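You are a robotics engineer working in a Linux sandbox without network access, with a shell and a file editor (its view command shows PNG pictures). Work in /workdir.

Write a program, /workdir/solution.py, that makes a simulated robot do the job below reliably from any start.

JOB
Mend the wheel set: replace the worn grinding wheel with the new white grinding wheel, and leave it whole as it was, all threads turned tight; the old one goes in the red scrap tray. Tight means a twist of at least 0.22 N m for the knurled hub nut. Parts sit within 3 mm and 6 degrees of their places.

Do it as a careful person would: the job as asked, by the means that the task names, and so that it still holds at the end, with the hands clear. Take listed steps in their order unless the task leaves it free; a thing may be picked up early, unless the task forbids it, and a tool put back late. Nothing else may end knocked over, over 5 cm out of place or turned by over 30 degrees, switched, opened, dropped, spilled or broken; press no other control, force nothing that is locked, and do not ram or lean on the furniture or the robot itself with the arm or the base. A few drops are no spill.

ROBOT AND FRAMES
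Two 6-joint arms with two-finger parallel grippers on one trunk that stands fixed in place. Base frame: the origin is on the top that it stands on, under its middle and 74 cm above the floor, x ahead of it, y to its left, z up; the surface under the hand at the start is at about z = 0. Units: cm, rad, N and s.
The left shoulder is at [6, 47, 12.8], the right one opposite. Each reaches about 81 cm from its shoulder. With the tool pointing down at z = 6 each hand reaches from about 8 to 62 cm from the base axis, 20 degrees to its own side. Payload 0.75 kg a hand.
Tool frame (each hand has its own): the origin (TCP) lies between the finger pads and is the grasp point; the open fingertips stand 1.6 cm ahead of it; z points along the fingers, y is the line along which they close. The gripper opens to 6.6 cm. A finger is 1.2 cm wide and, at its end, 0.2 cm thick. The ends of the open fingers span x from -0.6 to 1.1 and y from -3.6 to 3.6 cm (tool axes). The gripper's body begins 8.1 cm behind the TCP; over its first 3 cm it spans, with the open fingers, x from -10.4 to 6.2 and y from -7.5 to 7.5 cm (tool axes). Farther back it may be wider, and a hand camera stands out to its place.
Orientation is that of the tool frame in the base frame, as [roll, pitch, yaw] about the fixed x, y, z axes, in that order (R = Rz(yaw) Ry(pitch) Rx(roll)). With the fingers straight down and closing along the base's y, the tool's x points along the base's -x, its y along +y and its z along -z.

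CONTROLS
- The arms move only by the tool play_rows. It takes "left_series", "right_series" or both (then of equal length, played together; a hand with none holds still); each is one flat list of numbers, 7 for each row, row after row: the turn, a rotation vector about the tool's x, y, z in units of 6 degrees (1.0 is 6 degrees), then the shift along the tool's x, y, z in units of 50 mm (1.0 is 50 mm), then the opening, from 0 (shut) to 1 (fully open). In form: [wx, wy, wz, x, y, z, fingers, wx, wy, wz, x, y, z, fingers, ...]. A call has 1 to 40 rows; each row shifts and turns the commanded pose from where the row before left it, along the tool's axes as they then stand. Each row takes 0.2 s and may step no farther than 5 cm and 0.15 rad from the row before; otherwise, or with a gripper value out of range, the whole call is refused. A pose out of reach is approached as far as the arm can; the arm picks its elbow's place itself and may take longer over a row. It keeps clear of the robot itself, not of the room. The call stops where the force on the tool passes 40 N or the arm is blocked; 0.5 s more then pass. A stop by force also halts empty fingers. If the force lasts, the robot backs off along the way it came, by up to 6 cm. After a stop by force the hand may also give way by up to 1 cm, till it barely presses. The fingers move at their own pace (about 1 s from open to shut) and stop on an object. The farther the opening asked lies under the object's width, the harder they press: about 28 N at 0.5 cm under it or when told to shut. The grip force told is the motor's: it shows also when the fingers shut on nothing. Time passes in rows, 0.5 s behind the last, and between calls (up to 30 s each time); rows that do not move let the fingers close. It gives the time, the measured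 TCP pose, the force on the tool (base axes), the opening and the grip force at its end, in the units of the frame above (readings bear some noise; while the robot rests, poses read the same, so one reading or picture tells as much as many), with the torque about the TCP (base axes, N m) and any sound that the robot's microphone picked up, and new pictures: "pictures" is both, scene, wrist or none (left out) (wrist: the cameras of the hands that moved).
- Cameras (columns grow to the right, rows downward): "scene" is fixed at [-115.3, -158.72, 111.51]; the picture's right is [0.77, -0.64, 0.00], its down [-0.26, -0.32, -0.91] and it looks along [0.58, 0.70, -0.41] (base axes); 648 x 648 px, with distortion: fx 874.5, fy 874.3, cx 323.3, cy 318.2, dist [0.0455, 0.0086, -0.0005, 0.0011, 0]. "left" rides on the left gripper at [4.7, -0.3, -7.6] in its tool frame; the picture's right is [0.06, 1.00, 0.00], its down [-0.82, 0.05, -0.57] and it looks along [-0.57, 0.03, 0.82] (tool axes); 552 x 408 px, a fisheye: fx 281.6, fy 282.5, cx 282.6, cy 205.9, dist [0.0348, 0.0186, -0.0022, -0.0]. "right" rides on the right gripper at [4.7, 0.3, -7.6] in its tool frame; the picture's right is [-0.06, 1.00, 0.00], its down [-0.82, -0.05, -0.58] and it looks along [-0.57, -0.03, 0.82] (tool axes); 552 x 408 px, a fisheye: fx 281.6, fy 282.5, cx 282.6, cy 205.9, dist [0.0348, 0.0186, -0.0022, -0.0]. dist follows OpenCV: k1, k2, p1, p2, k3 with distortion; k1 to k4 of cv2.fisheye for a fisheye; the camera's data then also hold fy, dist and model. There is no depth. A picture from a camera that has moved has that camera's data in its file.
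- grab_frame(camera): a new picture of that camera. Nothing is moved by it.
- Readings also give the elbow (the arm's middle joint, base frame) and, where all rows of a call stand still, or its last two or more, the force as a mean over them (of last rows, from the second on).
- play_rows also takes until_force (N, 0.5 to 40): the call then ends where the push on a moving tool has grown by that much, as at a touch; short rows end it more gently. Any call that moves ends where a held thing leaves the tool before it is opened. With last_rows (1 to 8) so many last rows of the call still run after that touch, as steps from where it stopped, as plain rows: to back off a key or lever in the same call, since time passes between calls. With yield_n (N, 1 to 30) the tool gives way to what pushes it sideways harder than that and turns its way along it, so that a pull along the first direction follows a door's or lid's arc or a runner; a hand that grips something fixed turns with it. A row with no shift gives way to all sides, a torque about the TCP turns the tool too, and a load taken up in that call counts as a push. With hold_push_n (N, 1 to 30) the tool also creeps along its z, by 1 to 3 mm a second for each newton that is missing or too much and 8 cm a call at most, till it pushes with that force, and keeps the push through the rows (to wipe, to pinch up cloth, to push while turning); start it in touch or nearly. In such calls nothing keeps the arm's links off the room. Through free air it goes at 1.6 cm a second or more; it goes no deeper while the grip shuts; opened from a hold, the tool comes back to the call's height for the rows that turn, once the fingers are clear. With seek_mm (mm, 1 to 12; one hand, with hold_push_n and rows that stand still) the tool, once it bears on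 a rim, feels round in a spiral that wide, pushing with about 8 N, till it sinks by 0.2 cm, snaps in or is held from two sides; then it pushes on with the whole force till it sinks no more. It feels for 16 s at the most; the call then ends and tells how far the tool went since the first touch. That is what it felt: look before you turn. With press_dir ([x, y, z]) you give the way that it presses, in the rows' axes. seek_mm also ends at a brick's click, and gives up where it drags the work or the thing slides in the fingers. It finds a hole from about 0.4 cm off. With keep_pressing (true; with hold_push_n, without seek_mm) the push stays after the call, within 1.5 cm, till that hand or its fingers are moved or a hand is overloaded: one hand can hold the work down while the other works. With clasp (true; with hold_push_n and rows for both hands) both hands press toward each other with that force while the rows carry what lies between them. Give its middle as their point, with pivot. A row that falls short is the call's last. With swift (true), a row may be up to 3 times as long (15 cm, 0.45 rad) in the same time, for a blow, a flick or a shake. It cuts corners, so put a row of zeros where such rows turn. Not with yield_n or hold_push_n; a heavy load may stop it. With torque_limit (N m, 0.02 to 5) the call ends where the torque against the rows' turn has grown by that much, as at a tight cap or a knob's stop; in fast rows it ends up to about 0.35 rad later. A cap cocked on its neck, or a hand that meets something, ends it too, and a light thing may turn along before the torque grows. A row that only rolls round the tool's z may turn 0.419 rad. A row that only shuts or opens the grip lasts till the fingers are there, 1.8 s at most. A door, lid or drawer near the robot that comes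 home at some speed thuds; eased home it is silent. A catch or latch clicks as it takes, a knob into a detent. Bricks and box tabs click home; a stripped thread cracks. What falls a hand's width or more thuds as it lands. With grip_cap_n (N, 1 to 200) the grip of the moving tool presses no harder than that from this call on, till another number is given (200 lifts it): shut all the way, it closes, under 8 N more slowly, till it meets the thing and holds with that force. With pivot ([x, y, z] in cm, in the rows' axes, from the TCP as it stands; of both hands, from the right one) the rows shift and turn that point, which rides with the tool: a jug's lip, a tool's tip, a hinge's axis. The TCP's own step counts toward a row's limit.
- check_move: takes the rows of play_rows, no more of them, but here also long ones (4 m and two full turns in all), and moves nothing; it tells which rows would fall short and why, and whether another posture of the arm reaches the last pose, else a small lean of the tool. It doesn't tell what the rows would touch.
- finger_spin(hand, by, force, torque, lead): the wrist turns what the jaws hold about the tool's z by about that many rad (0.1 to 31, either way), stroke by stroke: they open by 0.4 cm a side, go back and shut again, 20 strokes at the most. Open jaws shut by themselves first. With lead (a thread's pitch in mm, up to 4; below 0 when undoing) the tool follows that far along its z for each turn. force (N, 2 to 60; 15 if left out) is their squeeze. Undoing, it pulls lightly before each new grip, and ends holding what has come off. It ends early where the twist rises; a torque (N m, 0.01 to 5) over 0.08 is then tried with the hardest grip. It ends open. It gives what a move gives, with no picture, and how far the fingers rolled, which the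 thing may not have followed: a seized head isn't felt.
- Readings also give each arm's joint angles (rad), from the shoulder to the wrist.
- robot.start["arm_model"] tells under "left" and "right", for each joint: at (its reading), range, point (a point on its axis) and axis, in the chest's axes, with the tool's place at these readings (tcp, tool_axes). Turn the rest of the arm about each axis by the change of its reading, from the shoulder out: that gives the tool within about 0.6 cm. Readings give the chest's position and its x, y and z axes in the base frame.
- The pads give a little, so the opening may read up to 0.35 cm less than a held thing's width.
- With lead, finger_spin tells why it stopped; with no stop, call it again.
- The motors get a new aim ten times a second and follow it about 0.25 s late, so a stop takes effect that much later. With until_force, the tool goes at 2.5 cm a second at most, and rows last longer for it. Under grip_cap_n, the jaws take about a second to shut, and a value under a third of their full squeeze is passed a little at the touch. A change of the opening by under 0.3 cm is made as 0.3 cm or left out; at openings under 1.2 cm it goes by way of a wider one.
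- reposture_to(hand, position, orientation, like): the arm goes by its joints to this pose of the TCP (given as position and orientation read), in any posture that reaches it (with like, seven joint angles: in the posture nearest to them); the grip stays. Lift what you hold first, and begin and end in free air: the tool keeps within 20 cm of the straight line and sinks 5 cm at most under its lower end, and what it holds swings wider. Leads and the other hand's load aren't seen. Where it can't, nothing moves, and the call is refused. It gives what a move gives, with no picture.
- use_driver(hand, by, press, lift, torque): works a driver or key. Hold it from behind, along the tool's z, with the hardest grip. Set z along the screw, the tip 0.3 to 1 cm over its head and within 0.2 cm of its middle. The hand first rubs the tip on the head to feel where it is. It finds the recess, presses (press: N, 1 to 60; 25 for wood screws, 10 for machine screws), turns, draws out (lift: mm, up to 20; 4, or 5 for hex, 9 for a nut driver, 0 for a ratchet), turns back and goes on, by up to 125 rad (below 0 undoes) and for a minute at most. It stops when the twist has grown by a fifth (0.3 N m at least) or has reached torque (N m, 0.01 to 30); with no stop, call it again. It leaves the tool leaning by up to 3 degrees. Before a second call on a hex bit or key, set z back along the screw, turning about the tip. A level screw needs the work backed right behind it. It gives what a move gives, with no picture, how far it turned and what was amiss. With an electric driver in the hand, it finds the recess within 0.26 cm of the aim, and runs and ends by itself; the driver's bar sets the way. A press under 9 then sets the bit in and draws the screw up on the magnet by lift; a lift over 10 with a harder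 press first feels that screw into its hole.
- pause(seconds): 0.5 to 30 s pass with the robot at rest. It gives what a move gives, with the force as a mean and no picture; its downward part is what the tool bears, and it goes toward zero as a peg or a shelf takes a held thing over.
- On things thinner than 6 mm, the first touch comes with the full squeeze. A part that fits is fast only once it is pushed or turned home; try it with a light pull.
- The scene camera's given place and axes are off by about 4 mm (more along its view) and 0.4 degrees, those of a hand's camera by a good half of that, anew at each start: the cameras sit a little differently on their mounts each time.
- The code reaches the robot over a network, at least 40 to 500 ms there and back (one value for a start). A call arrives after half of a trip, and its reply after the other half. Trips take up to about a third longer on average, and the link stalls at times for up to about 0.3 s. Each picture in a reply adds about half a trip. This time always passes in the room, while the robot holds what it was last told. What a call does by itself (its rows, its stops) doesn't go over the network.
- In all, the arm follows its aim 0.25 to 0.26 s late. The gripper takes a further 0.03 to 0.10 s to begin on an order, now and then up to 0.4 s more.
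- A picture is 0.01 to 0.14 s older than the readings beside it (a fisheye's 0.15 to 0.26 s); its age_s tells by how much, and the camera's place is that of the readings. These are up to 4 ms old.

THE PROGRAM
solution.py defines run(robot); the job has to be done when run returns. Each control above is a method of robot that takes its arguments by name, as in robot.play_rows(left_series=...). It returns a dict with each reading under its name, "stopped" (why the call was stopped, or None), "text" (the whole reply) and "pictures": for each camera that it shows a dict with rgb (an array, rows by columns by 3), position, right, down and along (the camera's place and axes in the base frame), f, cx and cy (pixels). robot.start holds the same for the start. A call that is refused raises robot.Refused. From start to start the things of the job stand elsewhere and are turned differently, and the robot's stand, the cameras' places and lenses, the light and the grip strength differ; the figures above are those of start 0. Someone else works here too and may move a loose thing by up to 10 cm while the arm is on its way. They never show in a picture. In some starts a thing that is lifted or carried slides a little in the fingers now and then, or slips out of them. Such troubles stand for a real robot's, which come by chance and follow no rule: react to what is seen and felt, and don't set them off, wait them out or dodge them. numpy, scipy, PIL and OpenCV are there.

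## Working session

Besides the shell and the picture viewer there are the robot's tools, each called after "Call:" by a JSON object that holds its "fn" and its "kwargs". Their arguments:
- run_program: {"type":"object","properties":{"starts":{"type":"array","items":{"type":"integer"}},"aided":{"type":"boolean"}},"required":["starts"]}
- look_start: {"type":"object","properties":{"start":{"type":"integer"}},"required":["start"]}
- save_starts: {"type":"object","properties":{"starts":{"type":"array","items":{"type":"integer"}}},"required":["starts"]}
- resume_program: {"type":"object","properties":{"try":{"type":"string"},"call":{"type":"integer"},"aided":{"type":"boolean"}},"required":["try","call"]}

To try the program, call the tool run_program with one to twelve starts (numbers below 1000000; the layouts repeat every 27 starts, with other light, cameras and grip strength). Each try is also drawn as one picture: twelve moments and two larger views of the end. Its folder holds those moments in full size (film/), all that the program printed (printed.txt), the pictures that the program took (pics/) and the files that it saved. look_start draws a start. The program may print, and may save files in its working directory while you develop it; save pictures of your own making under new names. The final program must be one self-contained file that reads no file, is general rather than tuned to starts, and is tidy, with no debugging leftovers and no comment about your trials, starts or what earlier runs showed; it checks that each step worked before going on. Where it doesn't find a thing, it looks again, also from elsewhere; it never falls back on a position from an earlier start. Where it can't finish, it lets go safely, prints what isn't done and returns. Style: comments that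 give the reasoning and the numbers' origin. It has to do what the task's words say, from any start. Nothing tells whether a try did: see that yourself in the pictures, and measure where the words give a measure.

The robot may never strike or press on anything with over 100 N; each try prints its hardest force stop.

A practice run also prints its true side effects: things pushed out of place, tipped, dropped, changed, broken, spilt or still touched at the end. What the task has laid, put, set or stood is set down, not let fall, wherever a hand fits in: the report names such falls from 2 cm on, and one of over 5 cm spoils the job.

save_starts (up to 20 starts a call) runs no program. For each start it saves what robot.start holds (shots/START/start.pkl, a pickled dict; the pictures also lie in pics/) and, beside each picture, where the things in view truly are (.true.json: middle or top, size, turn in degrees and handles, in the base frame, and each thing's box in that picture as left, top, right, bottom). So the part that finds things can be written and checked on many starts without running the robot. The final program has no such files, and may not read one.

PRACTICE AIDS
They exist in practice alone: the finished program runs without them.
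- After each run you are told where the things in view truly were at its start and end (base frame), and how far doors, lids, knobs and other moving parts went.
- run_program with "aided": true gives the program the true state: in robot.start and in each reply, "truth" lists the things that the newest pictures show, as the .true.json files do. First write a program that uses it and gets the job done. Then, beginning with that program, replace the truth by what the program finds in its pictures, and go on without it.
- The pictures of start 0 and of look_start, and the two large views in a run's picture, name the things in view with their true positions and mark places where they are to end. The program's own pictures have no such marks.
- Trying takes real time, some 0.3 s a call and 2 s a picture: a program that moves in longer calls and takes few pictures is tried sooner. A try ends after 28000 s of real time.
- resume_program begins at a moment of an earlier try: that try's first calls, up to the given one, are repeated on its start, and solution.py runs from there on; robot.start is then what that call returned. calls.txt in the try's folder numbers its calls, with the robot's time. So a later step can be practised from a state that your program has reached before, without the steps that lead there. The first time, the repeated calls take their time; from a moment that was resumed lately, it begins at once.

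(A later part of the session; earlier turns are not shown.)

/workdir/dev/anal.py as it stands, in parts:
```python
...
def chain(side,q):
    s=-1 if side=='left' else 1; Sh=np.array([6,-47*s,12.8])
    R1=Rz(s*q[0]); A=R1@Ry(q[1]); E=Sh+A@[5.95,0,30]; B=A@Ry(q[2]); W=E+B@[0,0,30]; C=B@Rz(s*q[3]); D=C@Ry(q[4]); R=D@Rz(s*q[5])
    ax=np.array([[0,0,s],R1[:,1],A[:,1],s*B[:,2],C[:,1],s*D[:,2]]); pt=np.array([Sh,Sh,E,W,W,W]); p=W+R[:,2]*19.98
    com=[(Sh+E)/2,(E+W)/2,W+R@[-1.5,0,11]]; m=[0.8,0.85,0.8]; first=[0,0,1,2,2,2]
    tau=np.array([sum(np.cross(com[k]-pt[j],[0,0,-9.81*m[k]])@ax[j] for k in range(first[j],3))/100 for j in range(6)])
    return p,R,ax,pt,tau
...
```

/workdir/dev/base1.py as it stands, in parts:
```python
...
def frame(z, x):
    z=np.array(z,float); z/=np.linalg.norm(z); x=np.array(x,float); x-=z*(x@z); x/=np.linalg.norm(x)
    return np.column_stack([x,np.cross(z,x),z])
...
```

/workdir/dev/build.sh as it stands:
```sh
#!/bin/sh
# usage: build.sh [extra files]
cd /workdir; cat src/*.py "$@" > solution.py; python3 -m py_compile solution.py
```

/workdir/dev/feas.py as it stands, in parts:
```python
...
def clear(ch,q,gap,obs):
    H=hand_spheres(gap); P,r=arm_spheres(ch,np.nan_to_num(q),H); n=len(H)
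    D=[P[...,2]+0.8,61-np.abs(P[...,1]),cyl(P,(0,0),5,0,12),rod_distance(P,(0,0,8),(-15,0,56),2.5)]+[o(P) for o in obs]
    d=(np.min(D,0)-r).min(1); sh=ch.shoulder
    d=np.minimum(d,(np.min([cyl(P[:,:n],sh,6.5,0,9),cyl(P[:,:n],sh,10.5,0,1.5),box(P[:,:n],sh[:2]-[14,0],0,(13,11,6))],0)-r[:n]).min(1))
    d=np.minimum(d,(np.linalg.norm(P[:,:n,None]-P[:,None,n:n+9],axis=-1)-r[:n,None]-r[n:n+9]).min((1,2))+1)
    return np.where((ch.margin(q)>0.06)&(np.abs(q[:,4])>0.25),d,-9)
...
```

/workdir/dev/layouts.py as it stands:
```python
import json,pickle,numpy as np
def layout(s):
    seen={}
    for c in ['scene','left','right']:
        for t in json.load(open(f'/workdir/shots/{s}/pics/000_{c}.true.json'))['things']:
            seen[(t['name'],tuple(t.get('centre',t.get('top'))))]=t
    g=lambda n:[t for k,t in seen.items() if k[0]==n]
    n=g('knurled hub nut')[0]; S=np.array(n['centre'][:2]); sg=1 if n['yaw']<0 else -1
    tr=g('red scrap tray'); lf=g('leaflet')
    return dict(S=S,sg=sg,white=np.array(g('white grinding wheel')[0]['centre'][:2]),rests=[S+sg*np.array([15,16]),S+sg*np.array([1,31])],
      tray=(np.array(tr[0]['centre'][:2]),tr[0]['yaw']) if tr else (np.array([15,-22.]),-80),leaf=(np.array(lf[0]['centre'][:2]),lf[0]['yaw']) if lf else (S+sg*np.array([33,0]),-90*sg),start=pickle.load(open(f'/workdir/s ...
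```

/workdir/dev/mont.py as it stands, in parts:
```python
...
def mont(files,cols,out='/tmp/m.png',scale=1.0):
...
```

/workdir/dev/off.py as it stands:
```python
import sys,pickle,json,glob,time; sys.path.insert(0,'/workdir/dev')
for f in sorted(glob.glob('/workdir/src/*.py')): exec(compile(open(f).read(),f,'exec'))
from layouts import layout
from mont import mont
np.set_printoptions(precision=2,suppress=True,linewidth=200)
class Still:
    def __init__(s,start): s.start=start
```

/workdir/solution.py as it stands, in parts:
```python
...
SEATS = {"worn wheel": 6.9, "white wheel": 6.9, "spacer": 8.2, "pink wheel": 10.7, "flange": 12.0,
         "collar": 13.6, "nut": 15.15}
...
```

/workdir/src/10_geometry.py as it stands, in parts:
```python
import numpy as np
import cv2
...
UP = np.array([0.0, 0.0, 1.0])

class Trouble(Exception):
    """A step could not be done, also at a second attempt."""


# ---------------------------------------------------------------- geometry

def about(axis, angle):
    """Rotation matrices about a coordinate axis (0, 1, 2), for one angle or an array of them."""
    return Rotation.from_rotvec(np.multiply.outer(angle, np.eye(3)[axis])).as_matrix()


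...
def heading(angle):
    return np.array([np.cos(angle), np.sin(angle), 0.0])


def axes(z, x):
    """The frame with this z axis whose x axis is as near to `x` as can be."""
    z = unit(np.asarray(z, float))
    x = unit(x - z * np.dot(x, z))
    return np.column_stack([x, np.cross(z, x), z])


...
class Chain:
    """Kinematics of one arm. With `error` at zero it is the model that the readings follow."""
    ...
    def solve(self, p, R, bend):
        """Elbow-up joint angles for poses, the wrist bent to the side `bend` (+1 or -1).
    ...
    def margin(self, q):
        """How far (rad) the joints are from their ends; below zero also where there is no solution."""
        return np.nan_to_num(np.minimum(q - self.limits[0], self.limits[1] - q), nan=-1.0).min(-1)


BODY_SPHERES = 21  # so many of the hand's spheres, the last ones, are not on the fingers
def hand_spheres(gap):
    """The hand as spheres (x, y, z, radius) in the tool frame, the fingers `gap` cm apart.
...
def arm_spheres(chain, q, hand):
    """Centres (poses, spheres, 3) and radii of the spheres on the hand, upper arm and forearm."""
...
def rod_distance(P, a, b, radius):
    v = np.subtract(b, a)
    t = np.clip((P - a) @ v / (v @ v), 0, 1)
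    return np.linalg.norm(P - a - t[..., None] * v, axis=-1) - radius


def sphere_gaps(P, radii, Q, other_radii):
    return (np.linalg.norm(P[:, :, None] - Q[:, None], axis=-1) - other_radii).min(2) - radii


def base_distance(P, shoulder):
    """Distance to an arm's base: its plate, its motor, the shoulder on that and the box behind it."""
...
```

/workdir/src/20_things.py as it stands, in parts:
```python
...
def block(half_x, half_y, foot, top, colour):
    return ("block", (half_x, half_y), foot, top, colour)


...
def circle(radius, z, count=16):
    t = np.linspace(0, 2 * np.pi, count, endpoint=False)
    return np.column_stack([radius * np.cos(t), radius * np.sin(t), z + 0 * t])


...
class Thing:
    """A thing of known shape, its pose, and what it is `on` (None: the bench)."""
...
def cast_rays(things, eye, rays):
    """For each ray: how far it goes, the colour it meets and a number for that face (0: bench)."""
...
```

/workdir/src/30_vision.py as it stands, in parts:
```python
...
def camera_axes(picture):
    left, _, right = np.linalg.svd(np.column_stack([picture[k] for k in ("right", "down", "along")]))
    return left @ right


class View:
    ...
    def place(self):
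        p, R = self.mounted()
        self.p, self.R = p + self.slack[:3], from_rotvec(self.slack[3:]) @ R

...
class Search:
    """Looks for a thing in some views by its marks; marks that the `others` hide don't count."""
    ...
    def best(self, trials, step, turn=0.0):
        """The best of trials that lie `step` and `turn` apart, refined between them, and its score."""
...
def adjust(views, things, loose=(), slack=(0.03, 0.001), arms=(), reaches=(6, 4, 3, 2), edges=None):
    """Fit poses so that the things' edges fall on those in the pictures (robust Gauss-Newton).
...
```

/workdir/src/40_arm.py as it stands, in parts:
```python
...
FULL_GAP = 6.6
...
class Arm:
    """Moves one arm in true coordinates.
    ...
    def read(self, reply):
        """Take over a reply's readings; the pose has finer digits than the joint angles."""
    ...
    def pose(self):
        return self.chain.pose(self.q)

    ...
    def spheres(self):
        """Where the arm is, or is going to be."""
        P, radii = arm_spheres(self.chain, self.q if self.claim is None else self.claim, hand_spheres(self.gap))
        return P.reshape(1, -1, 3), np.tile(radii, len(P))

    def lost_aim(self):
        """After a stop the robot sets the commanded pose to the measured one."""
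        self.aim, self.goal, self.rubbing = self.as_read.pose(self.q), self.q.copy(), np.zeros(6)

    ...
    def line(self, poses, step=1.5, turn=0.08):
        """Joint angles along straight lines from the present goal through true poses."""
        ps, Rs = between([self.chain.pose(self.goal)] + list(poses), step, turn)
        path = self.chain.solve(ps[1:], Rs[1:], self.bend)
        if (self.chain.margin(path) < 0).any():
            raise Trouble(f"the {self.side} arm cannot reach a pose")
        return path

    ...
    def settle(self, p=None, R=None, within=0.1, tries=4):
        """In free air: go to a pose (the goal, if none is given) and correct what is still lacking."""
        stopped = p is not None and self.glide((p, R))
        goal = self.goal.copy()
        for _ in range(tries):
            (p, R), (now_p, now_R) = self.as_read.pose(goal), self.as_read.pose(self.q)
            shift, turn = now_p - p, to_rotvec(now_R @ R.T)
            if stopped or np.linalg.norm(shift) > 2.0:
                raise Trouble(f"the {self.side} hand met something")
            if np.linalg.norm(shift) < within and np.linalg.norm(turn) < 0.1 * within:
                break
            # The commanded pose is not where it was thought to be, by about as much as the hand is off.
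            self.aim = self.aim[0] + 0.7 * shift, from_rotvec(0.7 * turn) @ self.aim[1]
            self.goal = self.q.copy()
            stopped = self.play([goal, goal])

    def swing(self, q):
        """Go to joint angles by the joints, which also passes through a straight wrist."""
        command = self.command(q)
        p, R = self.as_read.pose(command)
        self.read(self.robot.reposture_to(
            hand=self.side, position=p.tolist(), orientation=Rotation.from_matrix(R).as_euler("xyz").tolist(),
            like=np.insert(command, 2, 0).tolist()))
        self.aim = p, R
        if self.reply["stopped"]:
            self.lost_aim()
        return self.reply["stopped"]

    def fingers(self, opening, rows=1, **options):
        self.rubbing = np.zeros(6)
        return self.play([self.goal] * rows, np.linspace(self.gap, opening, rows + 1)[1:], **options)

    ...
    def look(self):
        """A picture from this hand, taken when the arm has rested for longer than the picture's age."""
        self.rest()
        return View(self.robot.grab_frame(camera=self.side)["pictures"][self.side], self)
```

View /tmp/m.png

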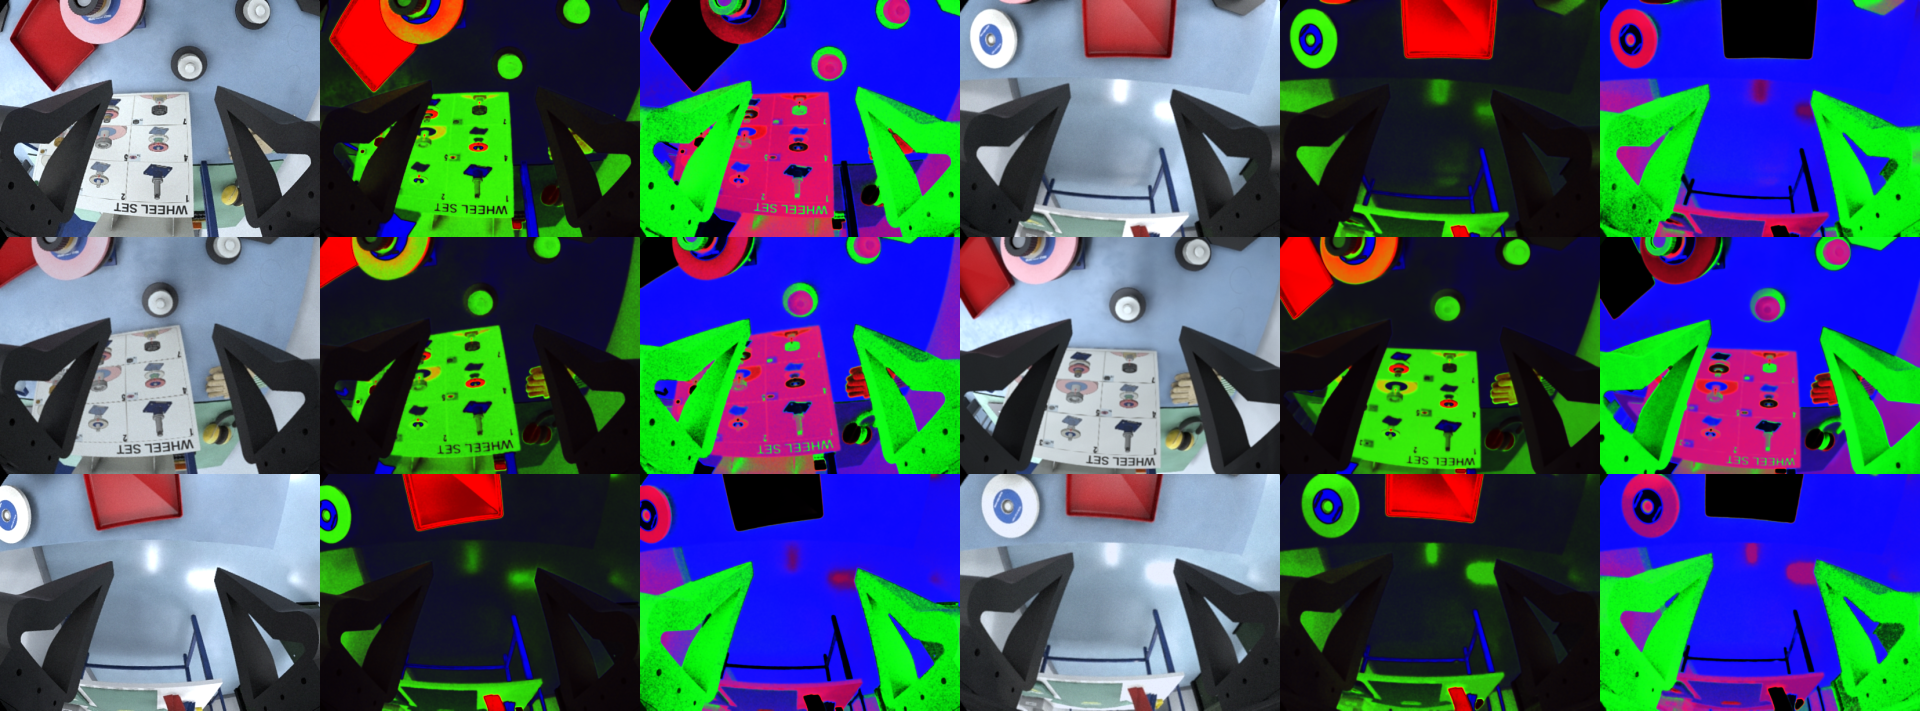

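```bash
cd /workdir; cat > src/50_room.py <<'E'


# ---------------------------------------------------------------- keeping clear

WALL = 60.0  # the wall beside the bench begins this far from the robot's middle
GOOD = 2.5  # a clearance in cm beyond which more is no better


def load_spheres(part, p, R):
    """A part as spheres in the tool frame, where it has the pose p, R."""
    radius = 1.0 if part.is_wheel else 1.25
    centres = circle(part.radius - 0.8 * radius, part.height / 2, 18 if part.is_wheel else 8)
    if part.is_wheel:
        centres = np.vstack([centres, circle(3.8, part.height / 2, 8)])
    return np.column_stack([p + centres @ R.T, np.full(len(centres), radius)])


class Room:
    """The arms and all that they have to keep clear of."""

    def __init__(self, arms):
        self.arms = arms
        self.things = [Thing("mast foot", (0, 0, 0)), Thing("mast", (0, 0, 7), about(1, -0.3))]
        self.unknown_up_to = 0.0  # hands keep above this height while the things aren't all found
        self.random = np.random.default_rng(0)

    def named(self, name):
        return [thing for thing in self.things if thing.name == name]

    def other(self, arm):
        return self.arms[arm is self.arms[0]]

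    def group(self, base):
        """A thing and all that is on it."""
        return [base] + [thing for thing in self.things if thing.on is base]

    def distance(self, P, skip=()):
        return np.min([thing.distance(P) for thing in self.things if thing not in skip], 0)

    def clearance(self, arm, q, gap, touching=(), carried=None, load=np.zeros((0, 4)), floor=0.0):
        """For each posture: the least distance from the arm and its load to anything else, up to GOOD.

        touching: the things that the fingers and the load are meant to come close to.
        carried, load: a part in the fingers, and its spheres in the tool frame."""
        q = np.atleast_2d(q)
        least = np.minimum(12 * (arm.chain.margin(q) - 0.03), GOOD)
        reached = least > 0
        hand = np.vstack([load, hand_spheres(gap)])
        count, tips = len(hand), len(hand) - BODY_SPHERES
        if not reached.any():
            return least
        P, radii = arm_spheres(arm.chain, q[reached], hand)
        found = [self.distance(P, [carried, *touching]) - radii, WALL - np.abs(P[..., 1]) - radii]
        found += [thing.distance(P[:, tips:]) - radii[tips:] for thing in touching if thing is not carried]
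        # The height over the bench is known far better than any other distance.
        found.append(8 * (P[..., 2] - radii - max(floor, self.unknown_up_to))[:, len(load):count])
        # The robot shortens rows without a word where the hand nears its own body, hence the 1.5 cm.
        own = slice(count, count + 8)  # the upper arm and the elbow's half of the forearm
        found.append(sphere_gaps(P[:, :count], radii[:count], P[:, own], radii[own]) - 1.5)
        found += [base_distance(P[:, :count], a.chain.shoulder) - radii[:count] - 1.5 for a in self.arms]
        found.append(sphere_gaps(P, radii, *self.other(arm).spheres()) - 1.5)
        least[reached] = np.minimum(least[reached], np.concatenate(found, 1).min(1))
        return least

    def route(self, arm, goal, direct=True):
        """Postures to swing through to `goal` with an empty hand, or None."""
        def clearances(q):
            return self.clearance(arm, q, FULL_GAP, floor=3.0)

        def free(a, b):
            count = int(np.abs(b - a).max() / 0.04) + 2
            along = np.linspace(0, 1, count)[:, None]
            # Near a tight start or goal, the way need not be wider than it is there.
            wanted = np.minimum(1.8, ends.min() - 0.2 + 0 * along[:, 0])
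            q = a + along * (b - a)
            for end, there in zip((arm.goal, goal), ends):
                wanted = np.minimum(wanted, there - 0.2 + 3 * np.abs(q - end).max(1))
            return (clearances(q) > wanted).all()

        ends = clearances([arm.goal, goal])
        if direct and free(arm.goal, goal):
            return [goal]
        for spread in (0.15, 0.3, 0.6):
            vias = arm.goal + self.random.random((120, 1)) * (goal - arm.goal)
            vias += self.random.normal(0, spread, vias.shape)
            vias = vias[clearances(vias) > 2.0]
            vias = vias[np.argsort(np.abs(vias - arm.goal).max(1) + np.abs(vias - goal).max(1))][:25]
            firsts, lasts = [], []
            for via in vias:
                firsts += [via] * free(arm.goal, via)
                lasts += [via] * free(via, goal)
                if firsts and lasts and firsts[-1] is lasts[-1]:
                    return [via, goal]
            for first, last in itertools.product(firsts[:5], lasts[:5]):
                if free(first, last):
                    return [first, last, goal]
        return None

    def viewpoints(self, arm, target, distances, looked_at=()):
        """Clear postures from which the hand's camera has `target` in free view, just over the fingertips."""
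        away, rise, bearing, roll = (a.ravel() for a in np.meshgrid(
            distances, np.radians([45, 60, 75]), np.radians(np.arange(0, 360, 30)), np.radians(np.arange(0, 360, 30))))
        facing = about(2, bearing) @ about(1, -np.pi / 2 - rise) @ about(2, roll)
        eyes = target - away[:, None] * facing[..., 2]
        R = facing @ about(1, 0.3)  # the line of sight lies 0.3 rad from the tool's z, toward its -x
        q = np.vstack([arm.chain.solve(eyes - R @ arm.camera_p, R, bend) for bend in (1, -1)])
        eyes = np.vstack([eyes, eyes])
        usable = self.clearance(arm, q, FULL_GAP, floor=6.0) >= 2.0
        q, eyes = q[usable], eyes[usable]
        sight = eyes[:, None] + np.linspace(0.1, 0.75, 10)[:, None] * (target - eyes)[:, None]
        hidden = np.minimum(self.distance(sight, looked_at), sphere_gaps(sight, 0, *self.other(arm).spheres()))
        return q[hidden.min(1) > 3.0]
E
sed -i 's/^import numpy as np/import itertools\n\nimport numpy as np/' src/10_geometry.py
python3 - <<'E'
s=open('/workdir/src/50_room.py').read()
s=s.replace('''            count = int(np.abs(b - a).max() / 0.04) + 2
            along = np.linspace(0, 1, count)[:, None]
            # Near a tight start or goal, the way need not be wider than it is there.
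            wanted = np.minimum(1.8, ends.min() - 0.2 + 0 * along[:, 0])
            q = a + along * (b - a)
            for end, there in zip((arm.goal, goal), ends):
                wanted = np.minimum(wanted, there - 0.2 + 3 * np.abs(q - end).max(1))
            return (clearances(q) > wanted).all()

        ends = clearances([arm.goal, goal])
''','''            q, wanted = np.linspace(a, b, int(np.abs(b - a).max() / 0.04) + 2), 1.8
            # Near a tight start or goal, the way need not be much wider than it is there.
            for end, there in zip(ends, tight):
                wanted = np.minimum(wanted, there - 0.2 + 3 * np.abs(q - end).max(1))
            return bool((clearances(q) > wanted).all())

        ends = np.array([arm.goal, goal])
        tight = clearances(ends)
''')
open('/workdir/src/50_room.py','w').write(s)
E
cat > src/70_survey.py <<'E'


# ---------------------------------------------------------------- knowing the bench

FOUND = 0.55  # the least score of marks that counts as the thing; look-alikes score lower
FLAT = [1.0, 1.0, 0, 0, 0, 0]  # spreads of a thing that stands level at a known height


def grid(centre, reach, step, z, turns=(0.0,)):
    """Trials for a Search within `reach` of a place."""
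    side = np.arange(-reach, reach + 0.01, step)
    trials = np.stack(np.meshgrid(centre[0] + side, centre[1] + side, z, turns), -1).reshape(-1, 4)
    return trials[np.hypot(*(trials[:, :2] - centre[:2]).T) <= reach]


def wheel_set(place):
    """The hub with all its parts as they are at the start."""
    hub = Thing("hub", place * [1, 1, 0])
    return [hub] + [Thing(name, hub.p + seat * UP, on=hub) for name, seat in SEATS.items() if name != "white wheel"]


class Bench:
    """Moves empty hands, takes pictures and keeps the room's things up to date with them."""

    def __init__(self, robot):
        self.robot = robot
        self.arms = [Arm(robot, side) for side in ("left", "right")]
        self.room = Room(self.arms)

    def travel(self, arm, goal):
        """Swing an empty hand to a posture along a clear route."""
        for attempt in range(4):
            route = self.room.route(arm, goal, direct=attempt == 0)
            if route is None:
                continue
            try:
                for via in route:
                    arm.swing(via)
                return
            except self.robot.Refused:
                pass  # the robot's own check is stricter than this route's; try another one
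        raise Trouble(f"no clear route for the {arm.side} arm")

    def go_home(self, arm):
        """Up in front of its own shoulder an arm is out of the other one's way."""
        home = arm.chain.solve(arm.chain.shoulder + [22, 0, 19], axes(-UP, heading(np.pi)), 1)
        if np.abs(arm.goal - home)[:5].max() > 0.2:
            self.travel(arm, home)

    def look_at(self, arm, target, distances, looked_at=(), unlike=()):
        """A view of a place from the nearest posture, or from the one most unlike some earlier views."""
        q = self.room.viewpoints(arm, target, distances, looked_at)
        if not len(q):
            return None
        merit = -np.abs(q - arm.goal).max(1)
        earlier = [view.q for view in unlike if view.arm is arm]
        if earlier:
            # Turns of the wrist's roll and spin count less, since they have twice the others' range.
            apart = np.linalg.norm((q[:, None] - earlier) * [2, 1.5, 1.5, 0.6, 1, 0.5], axis=2).min(1)
            merit = apart + 0.25 * merit
        self.travel(arm, q[merit.argmax()])
        return arm.look()

    def search(self, views, thing, trials, step, turn=0.0):
        """The best place for a thing among trials, and its score. It can't stand in another thing."""
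        others = [t for t in self.room.things if t is not thing and t is not thing.on and t.on is not thing]
        apart = np.min([t.distance(trials[:, :3] + UP * thing.height / 2) for t in others], 0)
        trials = trials[apart > min(thing.radius, 4.0) / 2]
        return Search(views, thing, others).best(trials, step, turn) if len(trials) else (None, 0.0)

    def discover(self, views, thing, trials, step, turn=0.0):
        """Add a thing to the room if the views show it."""
        found, score = self.search(views, thing, trials, step, turn)
        if score >= FOUND:
            thing.p, thing.R = found[:3], about(2, found[3]) @ thing.R
            self.room.things.append(thing)
        return score >= FOUND

    def survey(self):
        """Find all things and calibrate both arms by them."""
        room, middle = self.room, np.array([15.0, 0.0, 8.0])
        room.unknown_up_to = 27.0  # the tallest thing on the bench is the leaflet
        for arm in self.arms:
            self.go_home(arm)
        views = []
        for arm in self.arms * 3:
            views.append(self.look_at(arm, middle, (34, 40), unlike=views))
            pink = Thing("pink wheel", middle)
            found, score = self.search(views[-1:], pink, grid(middle, 30, 1.0, SEATS[pink.name]), 1.0)
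            if score >= FOUND:
                break
            self.go_home(arm)
        else:
            raise Trouble("the wheel set was not found")
        room.things += wheel_set(found[:3])
        self.hub = room.named("hub")[0]
        room.unknown_up_to = 19.0  # the views of the wheel set are all near it, far from the leaflet
        for arm in (arm, room.other(arm)):
            for _ in range(12):
                if sum(view.arm is arm for view in views) < 6:
                    view = self.look_at(arm, self.hub.p + 9 * UP, (24, 32), room.group(self.hub), views)
                    views += [view] if view else []
            self.go_home(arm)
        self.calibrate(views)
        for attempt in range(8):
            missing = self.find_the_rest(views)
            if not missing:
                break
            for arm in self.arms:  # look round the wheel set, a quarter at a time and then in between
                view = self.look_at(arm, self.hub.p + 25 * heading(attempt * np.pi * 0.625), (45, 55), unlike=views)
                views += [view] if view else []
                self.go_home(arm)
        else:
            raise Trouble(f"the {missing} was not found")
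        loose = [(room.group(thing), [1, 1, 0, 0, 0, 0.1 * (thing.name in ("hub", "tray"))])
                 for thing in room.things if thing.name in ("hub", "tray", "rest")]
        loose += [([thing], [0.2, 0.2, 0, 0, 0, 0]) for thing in room.things if thing.is_wheel]  # play in the bore
        self.edges = adjust(views, room.things, loose, arms=self.arms, reaches=(6, 4, 3, 2))
        self.views = views
        room.unknown_up_to = 0.0

    def calibrate(self, views):
        """Fit the arms' error figures so that all views agree on where the wheel set stands."""
        stack, used, edges = self.room.group(self.hub), [], []
        for view in views:
            # The readings are too far off for edges to be matched at once: first find the set in
            # this view alone, then let the camera go to wherever fits the set's outline best.
            pink = Thing("pink wheel", self.hub.p)
            found, score = Search([view], pink, []).best(grid(self.hub.p, 12, 0.8, SEATS[pink.name]), 0.8)
            if score >= FOUND:
                edges += adjust([view], wheel_set(found[:3]), slack=(2.0, 0.06), reaches=(10, 7, 5, 3))
                used.append(view)
                view.slack[:] = 0
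                view.place()
        if min(sum(view.arm is arm for view in used) for arm in self.arms) < 4:
            raise Trouble("too few views of the wheel set to calibrate the arms")
        loose = [(stack, [5, 5, 0, 0, 0, 0.1])]
        adjust(used, stack, loose, arms=self.arms, reaches=(100,), edges=edges)
        adjust(views, stack, loose, arms=self.arms, reaches=(6, 4, 3))

    def find_the_rest(self, views):
        """Search the views for the things round the wheel set. Returns the name of one still missing."""
        room, centre = self.room, self.hub.p
        if not room.named("leaflet"):
            # It leans back by 31 degrees and is set up to face the wheel set, more or less.
            trials = np.array([np.r_[centre + away * heading(bearing), bearing + skew]
                               for away in np.arange(14, 40, 2.0) for bearing in np.arange(0, 6.28, 0.1)
                               for skew in np.arange(-0.5, 0.51, 0.1)])
            self.discover(views, Thing("leaflet", centre, about(1, 0.54)), trials, 2.0, 0.1)
        if not room.named("tray"):
            self.discover(views, Thing("tray", centre), grid(centre, 45, 2.0, 0, np.arange(0, 3.1, 0.2)), 2.0, 0.2)
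        if not room.named("white wheel"):
            white = Thing("white wheel", centre)
            if self.discover(views, white, grid(centre, 45, 1.0, ON_REST), 1.0):
                white.on = Thing("rest", white.p * [1, 1, 0])
                room.things.append(white.on)
        for name in ("leaflet", "tray", "white wheel"):
            if not room.named(name):
                return name
        for _ in range(3):
            if not self.discover(views, Thing("rest", centre), grid(centre, 42, 0.8, 0), 0.8):
                break
        return "free rest" if len(room.named("rest")) < 2 else None
E
python3 - <<'E'
s=open('/workdir/src/40_arm.py').read()
a=s.index('    def swing(self, q):'); b=s.index('    def fingers(')
s=s[:a]+'''    def swing(self, goal):
        """Go to joint angles by the joints, which also passes through a straight wrist.

        A long swing is made in pieces, so that the robot has no cause to choose a way of its own."""
        for count in range(1, 6):
            tcp = self.chain.pose(np.linspace(self.goal, goal, 8 * count + 1))[0]
            pieces = [tcp[8 * i:8 * i + 9] for i in range(count)]
            if all(rod_distance(P, P[0], P[-1] + 1e-6, 0).max() < 14 and P[:, 2].min() > P[[0, -1], 2].min() - 3.5
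                   for P in pieces):
                break
        for q in np.linspace(self.goal, goal, count + 1)[1:]:
            before = self.goal, self.rubbing
            command = self.command(q)
            p, R = self.as_read.pose(command)
            try:
                self.read(self.robot.reposture_to(
                    hand=self.side, position=p.tolist(), like=np.insert(command, 2, 0).tolist(),
                    orientation=Rotation.from_matrix(R).as_euler("xyz").tolist()))
            except self.robot.Refused:
                self.goal, self.rubbing = before
                raise
            self.aim = p, R
            if self.reply["stopped"]:
                self.lost_aim()
                raise Mishap(f"the {self.side} arm was stopped: {self.reply['stopped']}")

'''+s[b:]
s=s.replace('''raise Trouble(f"the {self.side} hand met something")''','''raise Mishap(f"the {self.side} hand met something")''').replace('''raise Trouble(f"the {self.side} arm cannot reach a pose")''','''raise Mishap(f"the {self.side} arm cannot reach a pose")''')
open('/workdir/src/40_arm.py','w').write(s)
s=open('/workdir/src/10_geometry.py').read()
s=s.replace('''class Trouble(Exception):
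    """A step could not be done, also at a second attempt."""
''','''class Trouble(Exception):
    """The job can't go on."""


class Mishap(Trouble):
    """A step went wrong in a way that is worth another attempt."""
''')
open('/workdir/src/10_geometry.py','w').write(s)
E
cat > dev/mock.py <<'E'
class Mock:
    """kinematics only; pictures are ray-cast from true things"""
    class Refused(Exception): pass
    def __init__(s,n):
        s.L=layout(n); s.start=s.L['start']; s.ch={k:Chain(k,s.start) for k in('left','right')}
        s.q={k:np.delete(s.start[k+'_joint angles'],2) for k in s.ch}; s.gap={k:6.6 for k in s.ch}; s.n=0; s.t=0
        s.cam={}
        for k in s.ch:
            p,R=s.ch[k].pose(s.q[k]); pic=s.start['pictures'][k]; s.cam[k]=(R.T@(pic['position']-p),R.T@camera_axes(pic))
        s.things=true_things(s.L)
    def reply(s):
        d=dict(stopped=None,text='',time_s=s.t); s.n+=1
        for k in s.ch:
            p,R=s.ch[k].pose(s.q[k]); d.update({k+'_joint angles':np.insert(s.q[k],2,0),k+'_position':p,k+'_orientation':Rotation.from_matrix(R).as_euler('xyz'),k+'_grip_width':s.gap[k],k+'_moment':[0,0,0]})
        return d
    def reposture_to(s,hand,position,orientation,like):
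        q=np.delete(like,2); s.t+=1.3+np.abs(q-s.q[hand]).max()*.7; s.q[hand]=q; return s.reply()
    def play_rows(s,**kw): s.t+=1.3; return s.reply()
    def grab_frame(s,camera):
        d=s.reply(); pic=dict(s.start['pictures'][camera]); p,R=s.ch[camera].pose(s.q[camera]); eye=p+R@s.cam[camera][0]; C=R@s.cam[camera][1]
        v,u=np.mgrid[0:408:2,0:552:2]+.5; x,y=(u-pic['cx'])/pic['f'],(v-pic['cy'])/pic['fy']; r=np.hypot(x,y); A=np.linspace(0,1.6,80); a=np.interp(r,A*np.polyval(np.r_[pic['dist'][::-1],1],A*A),A)
        rays=np.stack([x/r*np.sin(a),y/r*np.sin(a),np.cos(a)],-1)@C.T
        im=cast_rays(s.things,eye,rays.reshape(-1,3))[1].reshape(204,276,3)
        pic['rgb']=cv2.resize(im.astype(np.uint8),(552,408)); d['pictures']={camera:pic}; return d
def true_things(L):
    T=wheel_set(np.r_[L['S'],0]); r=Thing('rest',np.r_[L['white'],0]); T+=[r,Thing('white wheel',np.r_[L['white'],3.4],on=r)]+[Thing('rest',np.r_[c,0]) for c in L['rests']]
    y=np.radians(L['leaf'][1]+90); lf=Thing('leaflet',np.r_[L['leaf'][0],0]-9.65*heading(y),about(2,y)@about(1,.54))
    return T+[Thing('tray',np.r_[L['tray'][0],0],about(2,np.radians(L['tray'][1]))),lf]
E
cat > dev/t_surv.py <<'E'
exec(open('/workdir/dev/off.py').read()); exec(open('/workdir/dev/mock.py').read())
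for s in map(int,sys.argv[1:]):
    t=time.time(); r=Mock(s); r.things[-1].pieces=[block(.1,21,0,31,'paper')]; b=Bench(r); b.survey(); print(s,'calls',r.n,'robot t',r.t,'cpu',time.time()-t)
    for x in b.room.things[2:]: print('  ',x.name,x.p)
    for v in b.views: print(v.arm.side,v.q,v.p)
    mont([v.picture['rgb'][:,:,::-1]*v.clear[...,None] for v in b.views],4,scale=.6)
E
timeout 500 python3 dev/t_surv.py 0
```

```text
0 calls 55 robot t 85.00815265018713 cpu 29.065145015716553
   hub [18.04 -2.56  0.  ]
   worn wheel [18.03 -2.56  6.9 ]
   spacer [18.04 -2.56  8.2 ]
   pink wheel [18.04 -2.56 10.7 ]
   flange [18.04 -2.56 12.  ]
   collar [18.04 -2.56 13.6 ]
   nut [18.04 -2.56 15.15]
   leaflet [40.92 -7.31  0.  ]
   tray [ 23.51 -22.77   0.  ]
   white wheel [ 6.02 18.44  3.4 ]
   rest [ 6.03 18.42 -0.  ]
   rest [19.02 28.44  0.  ]
   rest [33.04 13.45 -0.  ]
left [ 0.61  0.1   1.31  0.68  1.9  -0.39] [29.08 24.25 36.7 ]
left [ 1.99 -0.29  2.07  2.14 -1.18  2.44] [ 6.67 17.5  32.2 ]
left [ 1.11  0.32  1.14 -2.76 -1.57 -2.06] [18.05  3.7  32.71]
left [ 2.04 -0.19  1.99 -1.01  1.12 -2.42] [-1.51  9.31 32.55]
left [ 1.51  0.6   0.64 -0.28  1.82 -2.78] [14.9  -7.73 32.92]
left [ 1.68  0.11  1.51  2.69 -1.31 -1.91] [ 3.13  6.45 27.41]
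right [ 0.66  0.14  1.41  0.66  1.75 -0.44] [ 29.14 -21.87  32.04]
right [ 2.16  0.07  1.77  2.13 -1.64  2.35] [ -1.58 -13.97  31.63]
right [ 0.95 -0.09  1.5  -2.72 -1.57 -2.75] [ 18.06 -18.41  37.08]
right [ 2.12 -0.33  2.12 -1.01  1.2  -2.37] [ -1.5  -14.3   32.36]
right [ 1.68  0.46  0.68 -0.53  1.96 -2.24] [10.57  1.37 40.49]
right [ 1.57  0.2   1.29  2.84 -1.63 -2.61] [ 7.3  -8.99 30.59]
```

```bash
cd /workdir; cat > dev/dbg.py <<'E'


import pickle, os, time, threading, sys, types, traceback
T0=time.time(); ALARM=[600]
def _watch():
    while time.time()-T0<ALARM[0]: threading.Event().wait(2)
    log('WATCHDOG'); os._exit(3)
threading.Thread(target=_watch,daemon=True).start()
np.set_printoptions(precision=2, suppress=True, linewidth=190)
NAMES={'pink grinding wheel':'pink wheel','white grinding wheel':'white wheel','worn grinding wheel':'worn wheel','steel flange':'flange','brass thrust collar':'collar','knurled hub nut':'nut','green wheel spacer':'spacer','wheel rest':'rest','red scrap tray':'tray','leaflet':'leaflet'}
SPY=[None]
def log(*a):
    with open('log.txt','a') as f: print(*(['#%d %.0fs'%(SPY[0].n,SPY[0].t)] if SPY[0] else []),*a,file=f)
class Spy:
    """counts calls, keeps the newest truth"""
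    def __init__(s,robot,n=0): s.r=robot; s.start=robot.start; s.Refused=robot.Refused; s.n=n; s.truth=robot.start.get('truth',[]); s.t=0; SPY[0]=s
    def __getattr__(s,name):
        def f(**kw):
            try: d=getattr(s.r,name)(**kw)
            except s.Refused as e: log('REFUSED',name,str(e)[:300]); raise
            s.n+=1
            if d.get('truth'): s.truth=d['truth']
            s.t=d.get('time_s',s.t)
            extra=[l for l in d['text'].split('\n') if not l.startswith(('left_','right_','chest','time_s','taken','left joints','right joints','truth'))]
            if extra or d['stopped']: log('   %s'%(name),d['stopped'] or '',[e[:400] for e in extra if e not in str(d['stopped'])])
            return d
        return f
def true_of(spy,name):
    return [t for t in spy.truth if NAMES.get(t['name'])==name]
def versus(thing):
    """estimate minus truth"""
    ts=true_of(SPY[0],thing.name)
    if not ts: return '%s %s (no truth)'%(thing.name,thing.p)
    c=thing.p+thing.R[:,2]*(thing.height/2); t=min(ts,key=lambda t:np.linalg.norm(np.array(t['centre'])[:2]-c[:2]))
    return '%s %s err %s tilt %.1f/%s'%(thing.name,thing.p,c-t['centre'],np.degrees(np.arccos(min(1,thing.R[2,2]))),t.get('tilt'))
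def draw(view,edges=None,k=1):
    im=cv2.resize(view.picture['rgb'][:,:,::-1],None,fx=k,fy=k,interpolation=cv2.INTER_CUBIC)
    if edges is not None:
        for (u,v),w in zip(edges.target-edges.miss[:,None]*edges.normal,edges.weight): cv2.circle(im,(int((u+.5)*k),int((v+.5)*k)),int(k>1),(0,255,0) if w>0.08 else (0,0,255),-1)
    return im
def boot():
    m=types.ModuleType(__name__); m.__dict__.update(globals()); sys.modules[__name__]=m
class P(pickle.Pickler):
    def persistent_id(s,o): return 'robot' if isinstance(o,Spy) else None
def save(o,tag):
    P(open(tag+'.pkl','wb')).dump((o,SPY[0].n)); log('saved',tag)
def load(path,robot=None):
    class U(pickle.Unpickler):
        def find_class(s,m,n): return globals()[n] if n in globals() and isinstance(globals()[n],type) and not m.startswith(('numpy','scipy')) else super().find_class(m,n)
        def persistent_load(s,i): return robot
    return U(open(path,'rb')).load()
E
cat > dev/r_survey.py <<'E'
_s=Bench.search
def _search(self,views,thing,*a):
    f,s=_s(self,views,thing,*a); log('search',thing.name,len(views),f,round(s,2)); return f,s
Bench.search=_search
def run(robot):
    boot(); robot=Spy(robot); b=Bench(robot); allv=[]
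    _l=Arm.look
    def look(a): v=_l(a); allv.append(v); return v
    Arm.look=look
    try: b.survey()
    except Exception: log(traceback.format_exc())
    Arm.look=_l
    log('cpu',time.process_time(),'wall',time.time()-T0)
    for v in allv: v.rgb=v.rgb.astype(np.float16)
    save((b,allv),'survey')
    robot.grab_frame(camera='scene')
    for t in b.room.things[2:]: log(versus(t))
    for A in b.arms: e=A.chain.error; log(np.degrees(e[:6]),e[6:9],np.degrees(e[9:11]),e[11:14],np.degrees(e[14:]))
    log('inl',np.array([np.mean(e.weight>.08) for e in b.edges]))
    ims=[draw(v,e) for v,e in zip(b.views,b.edges)]; ims+=[0*ims[0]]*(-len(ims)%4)
    cv2.imwrite('fit.png',np.vstack([np.hstack(ims[i:i+4]) for i in range(0,len(ims),4)]))
E
dev/build.sh dev/dbg.py dev/r_survey.py
```

```text
(no output)
```

Call:
{"fn": "run_program", "kwargs": {"starts": [0,3], "aided": true}}

```text
start 0: the program ran to its end; ended at 103 s after 52 calls; force stops 0; side effects: none; picture: runs/023_start0/film.png
truly, at the start (base frame, cm): white grinding wheel middle [6.0, 18.5, 4.1], turned -85.0 degrees; pink grinding wheel middle [18.0, -2.5, 11.4], turned -90.0 degrees; steel flange middle [18.0, -2.5, 12.8], turned -90.0 degrees; brass thrust collar middle [18.0, -2.5, 14.4], turned -90.0 degrees; knurled hub nut middle [18.0, -2.5, 16.2], turned -90.0 degrees; worn grinding wheel middle [18.0, -2.5, 7.6], turned -90.0 degrees; scrap top [23.5, -22.7, 0.4], turned -57.0 degrees; wheel rest middle [33.0, 13.5, 2.3], turned -90.0 degrees; red scrap tray middle [23.5, -22.7, 1.5], turned -57.0 degrees; leaflet middle [50.5, -7.2, 13.3], turned -89.0 degrees; wheel rest middle [19.0, 28.5, 2.3], turned -90.0 degrees; wheel rest middle [6.0, 18.5, 2.3],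 turned -110.0 degrees
truly, at the end (base frame, cm): white grinding wheel middle [6.0, 18.5, 4.1], turned -85.0 degrees; pink grinding wheel middle [18.0, -2.5, 11.4], turned -90.0 degrees; steel flange middle [18.0, -2.5, 12.8], turned -90.0 degrees; brass thrust collar middle [18.0, -2.5, 14.4], turned -90.0 degrees; knurled hub nut middle [18.0, -2.5, 16.2], turned -90.0 degrees; worn grinding wheel middle [18.0, -2.5, 7.6], turned -90.0 degrees; scrap top [23.5, -22.7, 0.4], turned -57.0 degrees; wheel rest middle [19.0, 28.5, 2.3], turned -90.0 degrees; safety goggles middle [58.0, -46.5, 3.7], turned -110.0 degrees; red scrap tray middle [23.5, -22.7, 1.5], turned -57.0 degrees; work gloves middle [58.3, 40.3, 1.3], turned -78.0 degrees

start 3: the program ran to its end; ended at 106 s after 52 calls; force stops 0; side effects: none; picture: runs/023_start3/film.png
truly, at the start (base frame, cm): white grinding wheel middle [25.9, -11.7, 4.1], turned 122.0 degrees; pink grinding wheel middle [12.0, 2.5, 11.4], turned 90.0 degrees; steel flange middle [12.0, 2.5, 12.8], turned 90.0 degrees; brass thrust collar middle [12.0, 2.5, 14.4], turned 90.0 degrees; knurled hub nut middle [12.0, 2.5, 16.2], turned 90.0 degrees; worn grinding wheel middle [12.0, 2.5, 7.6], turned 90.0 degrees; scrap top [20.4, 22.1, 0.4], turned 94.0 degrees; red scrap tray middle [20.4, 22.1, 1.5], turned 94.0 degrees; wheel rest middle [11.0, -28.5, 2.3], turned 90.0 degrees
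truly, at the end (base frame, cm): white grinding wheel middle [25.9, -11.7, 4.1], turned 122.0 degrees; pink grinding wheel middle [12.0, 2.5, 11.4], turned 90.0 degrees; steel flange middle [12.0, 2.5, 12.8], turned 90.0 degrees; brass thrust collar middle [12.0, 2.5, 14.4], turned 90.0 degrees; knurled hub nut middle [12.0, 2.5, 16.2], turned 90.0 degrees; worn grinding wheel middle [12.0, 2.5, 7.6], turned 90.0 degrees; scrap top [20.4, 22.1, 0.4], turned 94.0 degrees; wheel rest middle [11.0, -28.5, 2.3], turned 90.0 degrees; red scrap tray middle [20.4, 22.1, 1.5], turned 94.0 degrees
```

```bash
cd /workdir; tail -n 40 runs/023*/log.txt
```

```text
==> runs/023_start0/log.txt <==
#5 7s search pink wheel 1 [18.58  1.29 10.7   0.  ] 0.66
#51 84s search leaflet 12 [41.09 -7.8  -0.    6.28] 0.9
#51 84s search tray 12 [ 23.75 -23.42   0.     2.15] 0.84
#51 84s search white wheel 12 [ 6.33 18.59  3.4   0.  ] 0.87
#51 84s search rest 12 [19.41 28.57  0.    0.  ] 0.85
#51 84s search rest 12 [33.54 13.4   0.    0.  ] 0.83
#51 84s search rest 12 [ 14.36 -43.57   0.     0.  ] 0.42
#51 84s cpu 23.901968945 wall 78.15835475921631
#51 84s saved survey
#52 84s hub [18.35 -2.58  0.  ] (no truth)
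#52 84s worn wheel [18.36 -2.58  6.9 ] err [ 0.36 -0.08 -0.05] tilt 0.0/0
#52 84s spacer [18.35 -2.58  8.2 ] (no truth)
#52 84s pink wheel [18.35 -2.59 10.7 ] err [ 0.35 -0.09 -0.05] tilt 0.0/0
#52 84s flange [18.35 -2.58 12.  ] err [ 0.35 -0.08  0.  ] tilt 0.0/0
#52 84s collar [18.35 -2.58 13.6 ] err [ 0.35 -0.08 -0.05] tilt 0.0/0
#52 84s nut [18.35 -2.58 15.15] err [ 0.35 -0.08 -0.05] tilt 0.0/0
#52 84s leaflet [41.09 -7.8  -0.  ] (no truth)
#52 84s tray [ 23.82 -22.89  -0.  ] err [ 0.32 -0.19 -0.  ] tilt 0.0/0
#52 84s white wheel [ 6.39 18.52  3.4 ] err [ 0.39  0.02 -0.05] tilt 0.0/0
#52 84s rest [ 6.51 18.37 -0.  ] err [-12.49 -10.13  -1.99] tilt 0.0/0
#52 84s rest [19.52 28.5  -0.  ] err [ 0.52 -0.   -1.99] tilt 0.0/0
#52 84s rest [33.46 13.34 -0.  ] err [ 14.46 -15.16  -1.99] tilt 0.0/0
#52 84s [-0.39  0.39  0.12  2.34 -2.57 -4.81] [-0.19  0.18 -0.04] [-0.41 -0.41] [-0.12  0.03 -0.12] [-0.05 -0.21  0.03]
#52 84s [-1.    0.1   0.05  2.22 -0.02 -0.7 ] [ 0.1  -0.2   0.13] [ 0.17 -0.06] [ 0.18 -0.09 -0.31] [ 0.03 -0.11  0.  ]
#52 84s inl [0.76 0.8  0.78 0.75 0.86 0.82 0.81 0.82 0.86 0.74 0.88 0.76]

==> runs/023_start3/log.txt <==
#4 5s search pink wheel 1 [12.38  3.   10.7   0.  ] 0.75
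#51 86s search leaflet 12 [-10.9   -0.92  -0.     3.24] 0.91
#51 86s search tray 12 [21.17 22.7   0.    1.63] 0.87
#51 86s search white wheel 12 [ 26.07 -11.69   3.4    0.  ] 0.84
#51 86s search rest 12 [ 11.2  -28.27   0.     0.  ] 0.87
#51 86s search rest 12 [ -2.66 -13.4    0.     0.  ] 0.85
#51 86s search rest 12 [ 4.05 37.16  0.    0.  ] 0.44
#51 86s cpu 26.430024512 wall 80.05242943763733
#51 86s saved survey
#52 86s hub [12.18  2.5   0.  ] (no truth)
#52 86s worn wheel [12.22  2.49  6.9 ] err [ 0.22 -0.01 -0.05] tilt 0.0/0
#52 86s spacer [12.18  2.5   8.2 ] (no truth)
#52 86s pink wheel [12.2   2.49 10.7 ] err [ 0.2  -0.01 -0.05] tilt 0.0/0
#52 86s flange [12.18  2.5  12.  ] err [ 0.18 -0.    0.  ] tilt 0.0/0
#52 86s collar [12.18  2.5  13.6 ] err [ 0.18 -0.   -0.05] tilt 0.0/0
#52 86s nut [12.18  2.5  15.15] err [ 0.18 -0.   -0.05] tilt 0.0/0
#52 86s leaflet [-10.9   -0.92  -0.  ] (no truth)
#52 86s tray [20.67 22.21 -0.  ] err [ 0.27  0.11 -0.  ] tilt 0.0/0
#52 86s white wheel [ 26.15 -11.66   3.4 ] err [ 0.25  0.04 -0.05] tilt 0.0/0
#52 86s rest [ 25.96 -11.63  -0.  ] err [14.96 16.87 -1.99] tilt 0.0/0
#52 86s rest [ 11.24 -28.54  -0.  ] err [ 0.24 -0.04 -1.99] tilt 0.0/0
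#52 86s rest [ -2.79 -13.46  -0.  ] err [-13.79  15.04  -1.99] tilt 0.0/0
#52 86s [-0.52  0.41 -0.06  1.4   0.34  0.59] [0.23 0.16 0.26] [ 0.11 -0.43] [ 0.2   0.22 -0.31] [-0.13 -0.04 -0.02]
#52 86s [ 0.04  0.31 -0.13 -0.28 -0.37  1.96] [-0.05  0.01 -0.2 ] [ 0.31 -0.22] [-0.07  0.01  0.25] [ 0.22 -0.48  0.01]
#52 86s inl [0.78 0.75 0.75 0.77 0.74 0.8  0.74 0.71 0.75 0.76 0.8  0.75]
```

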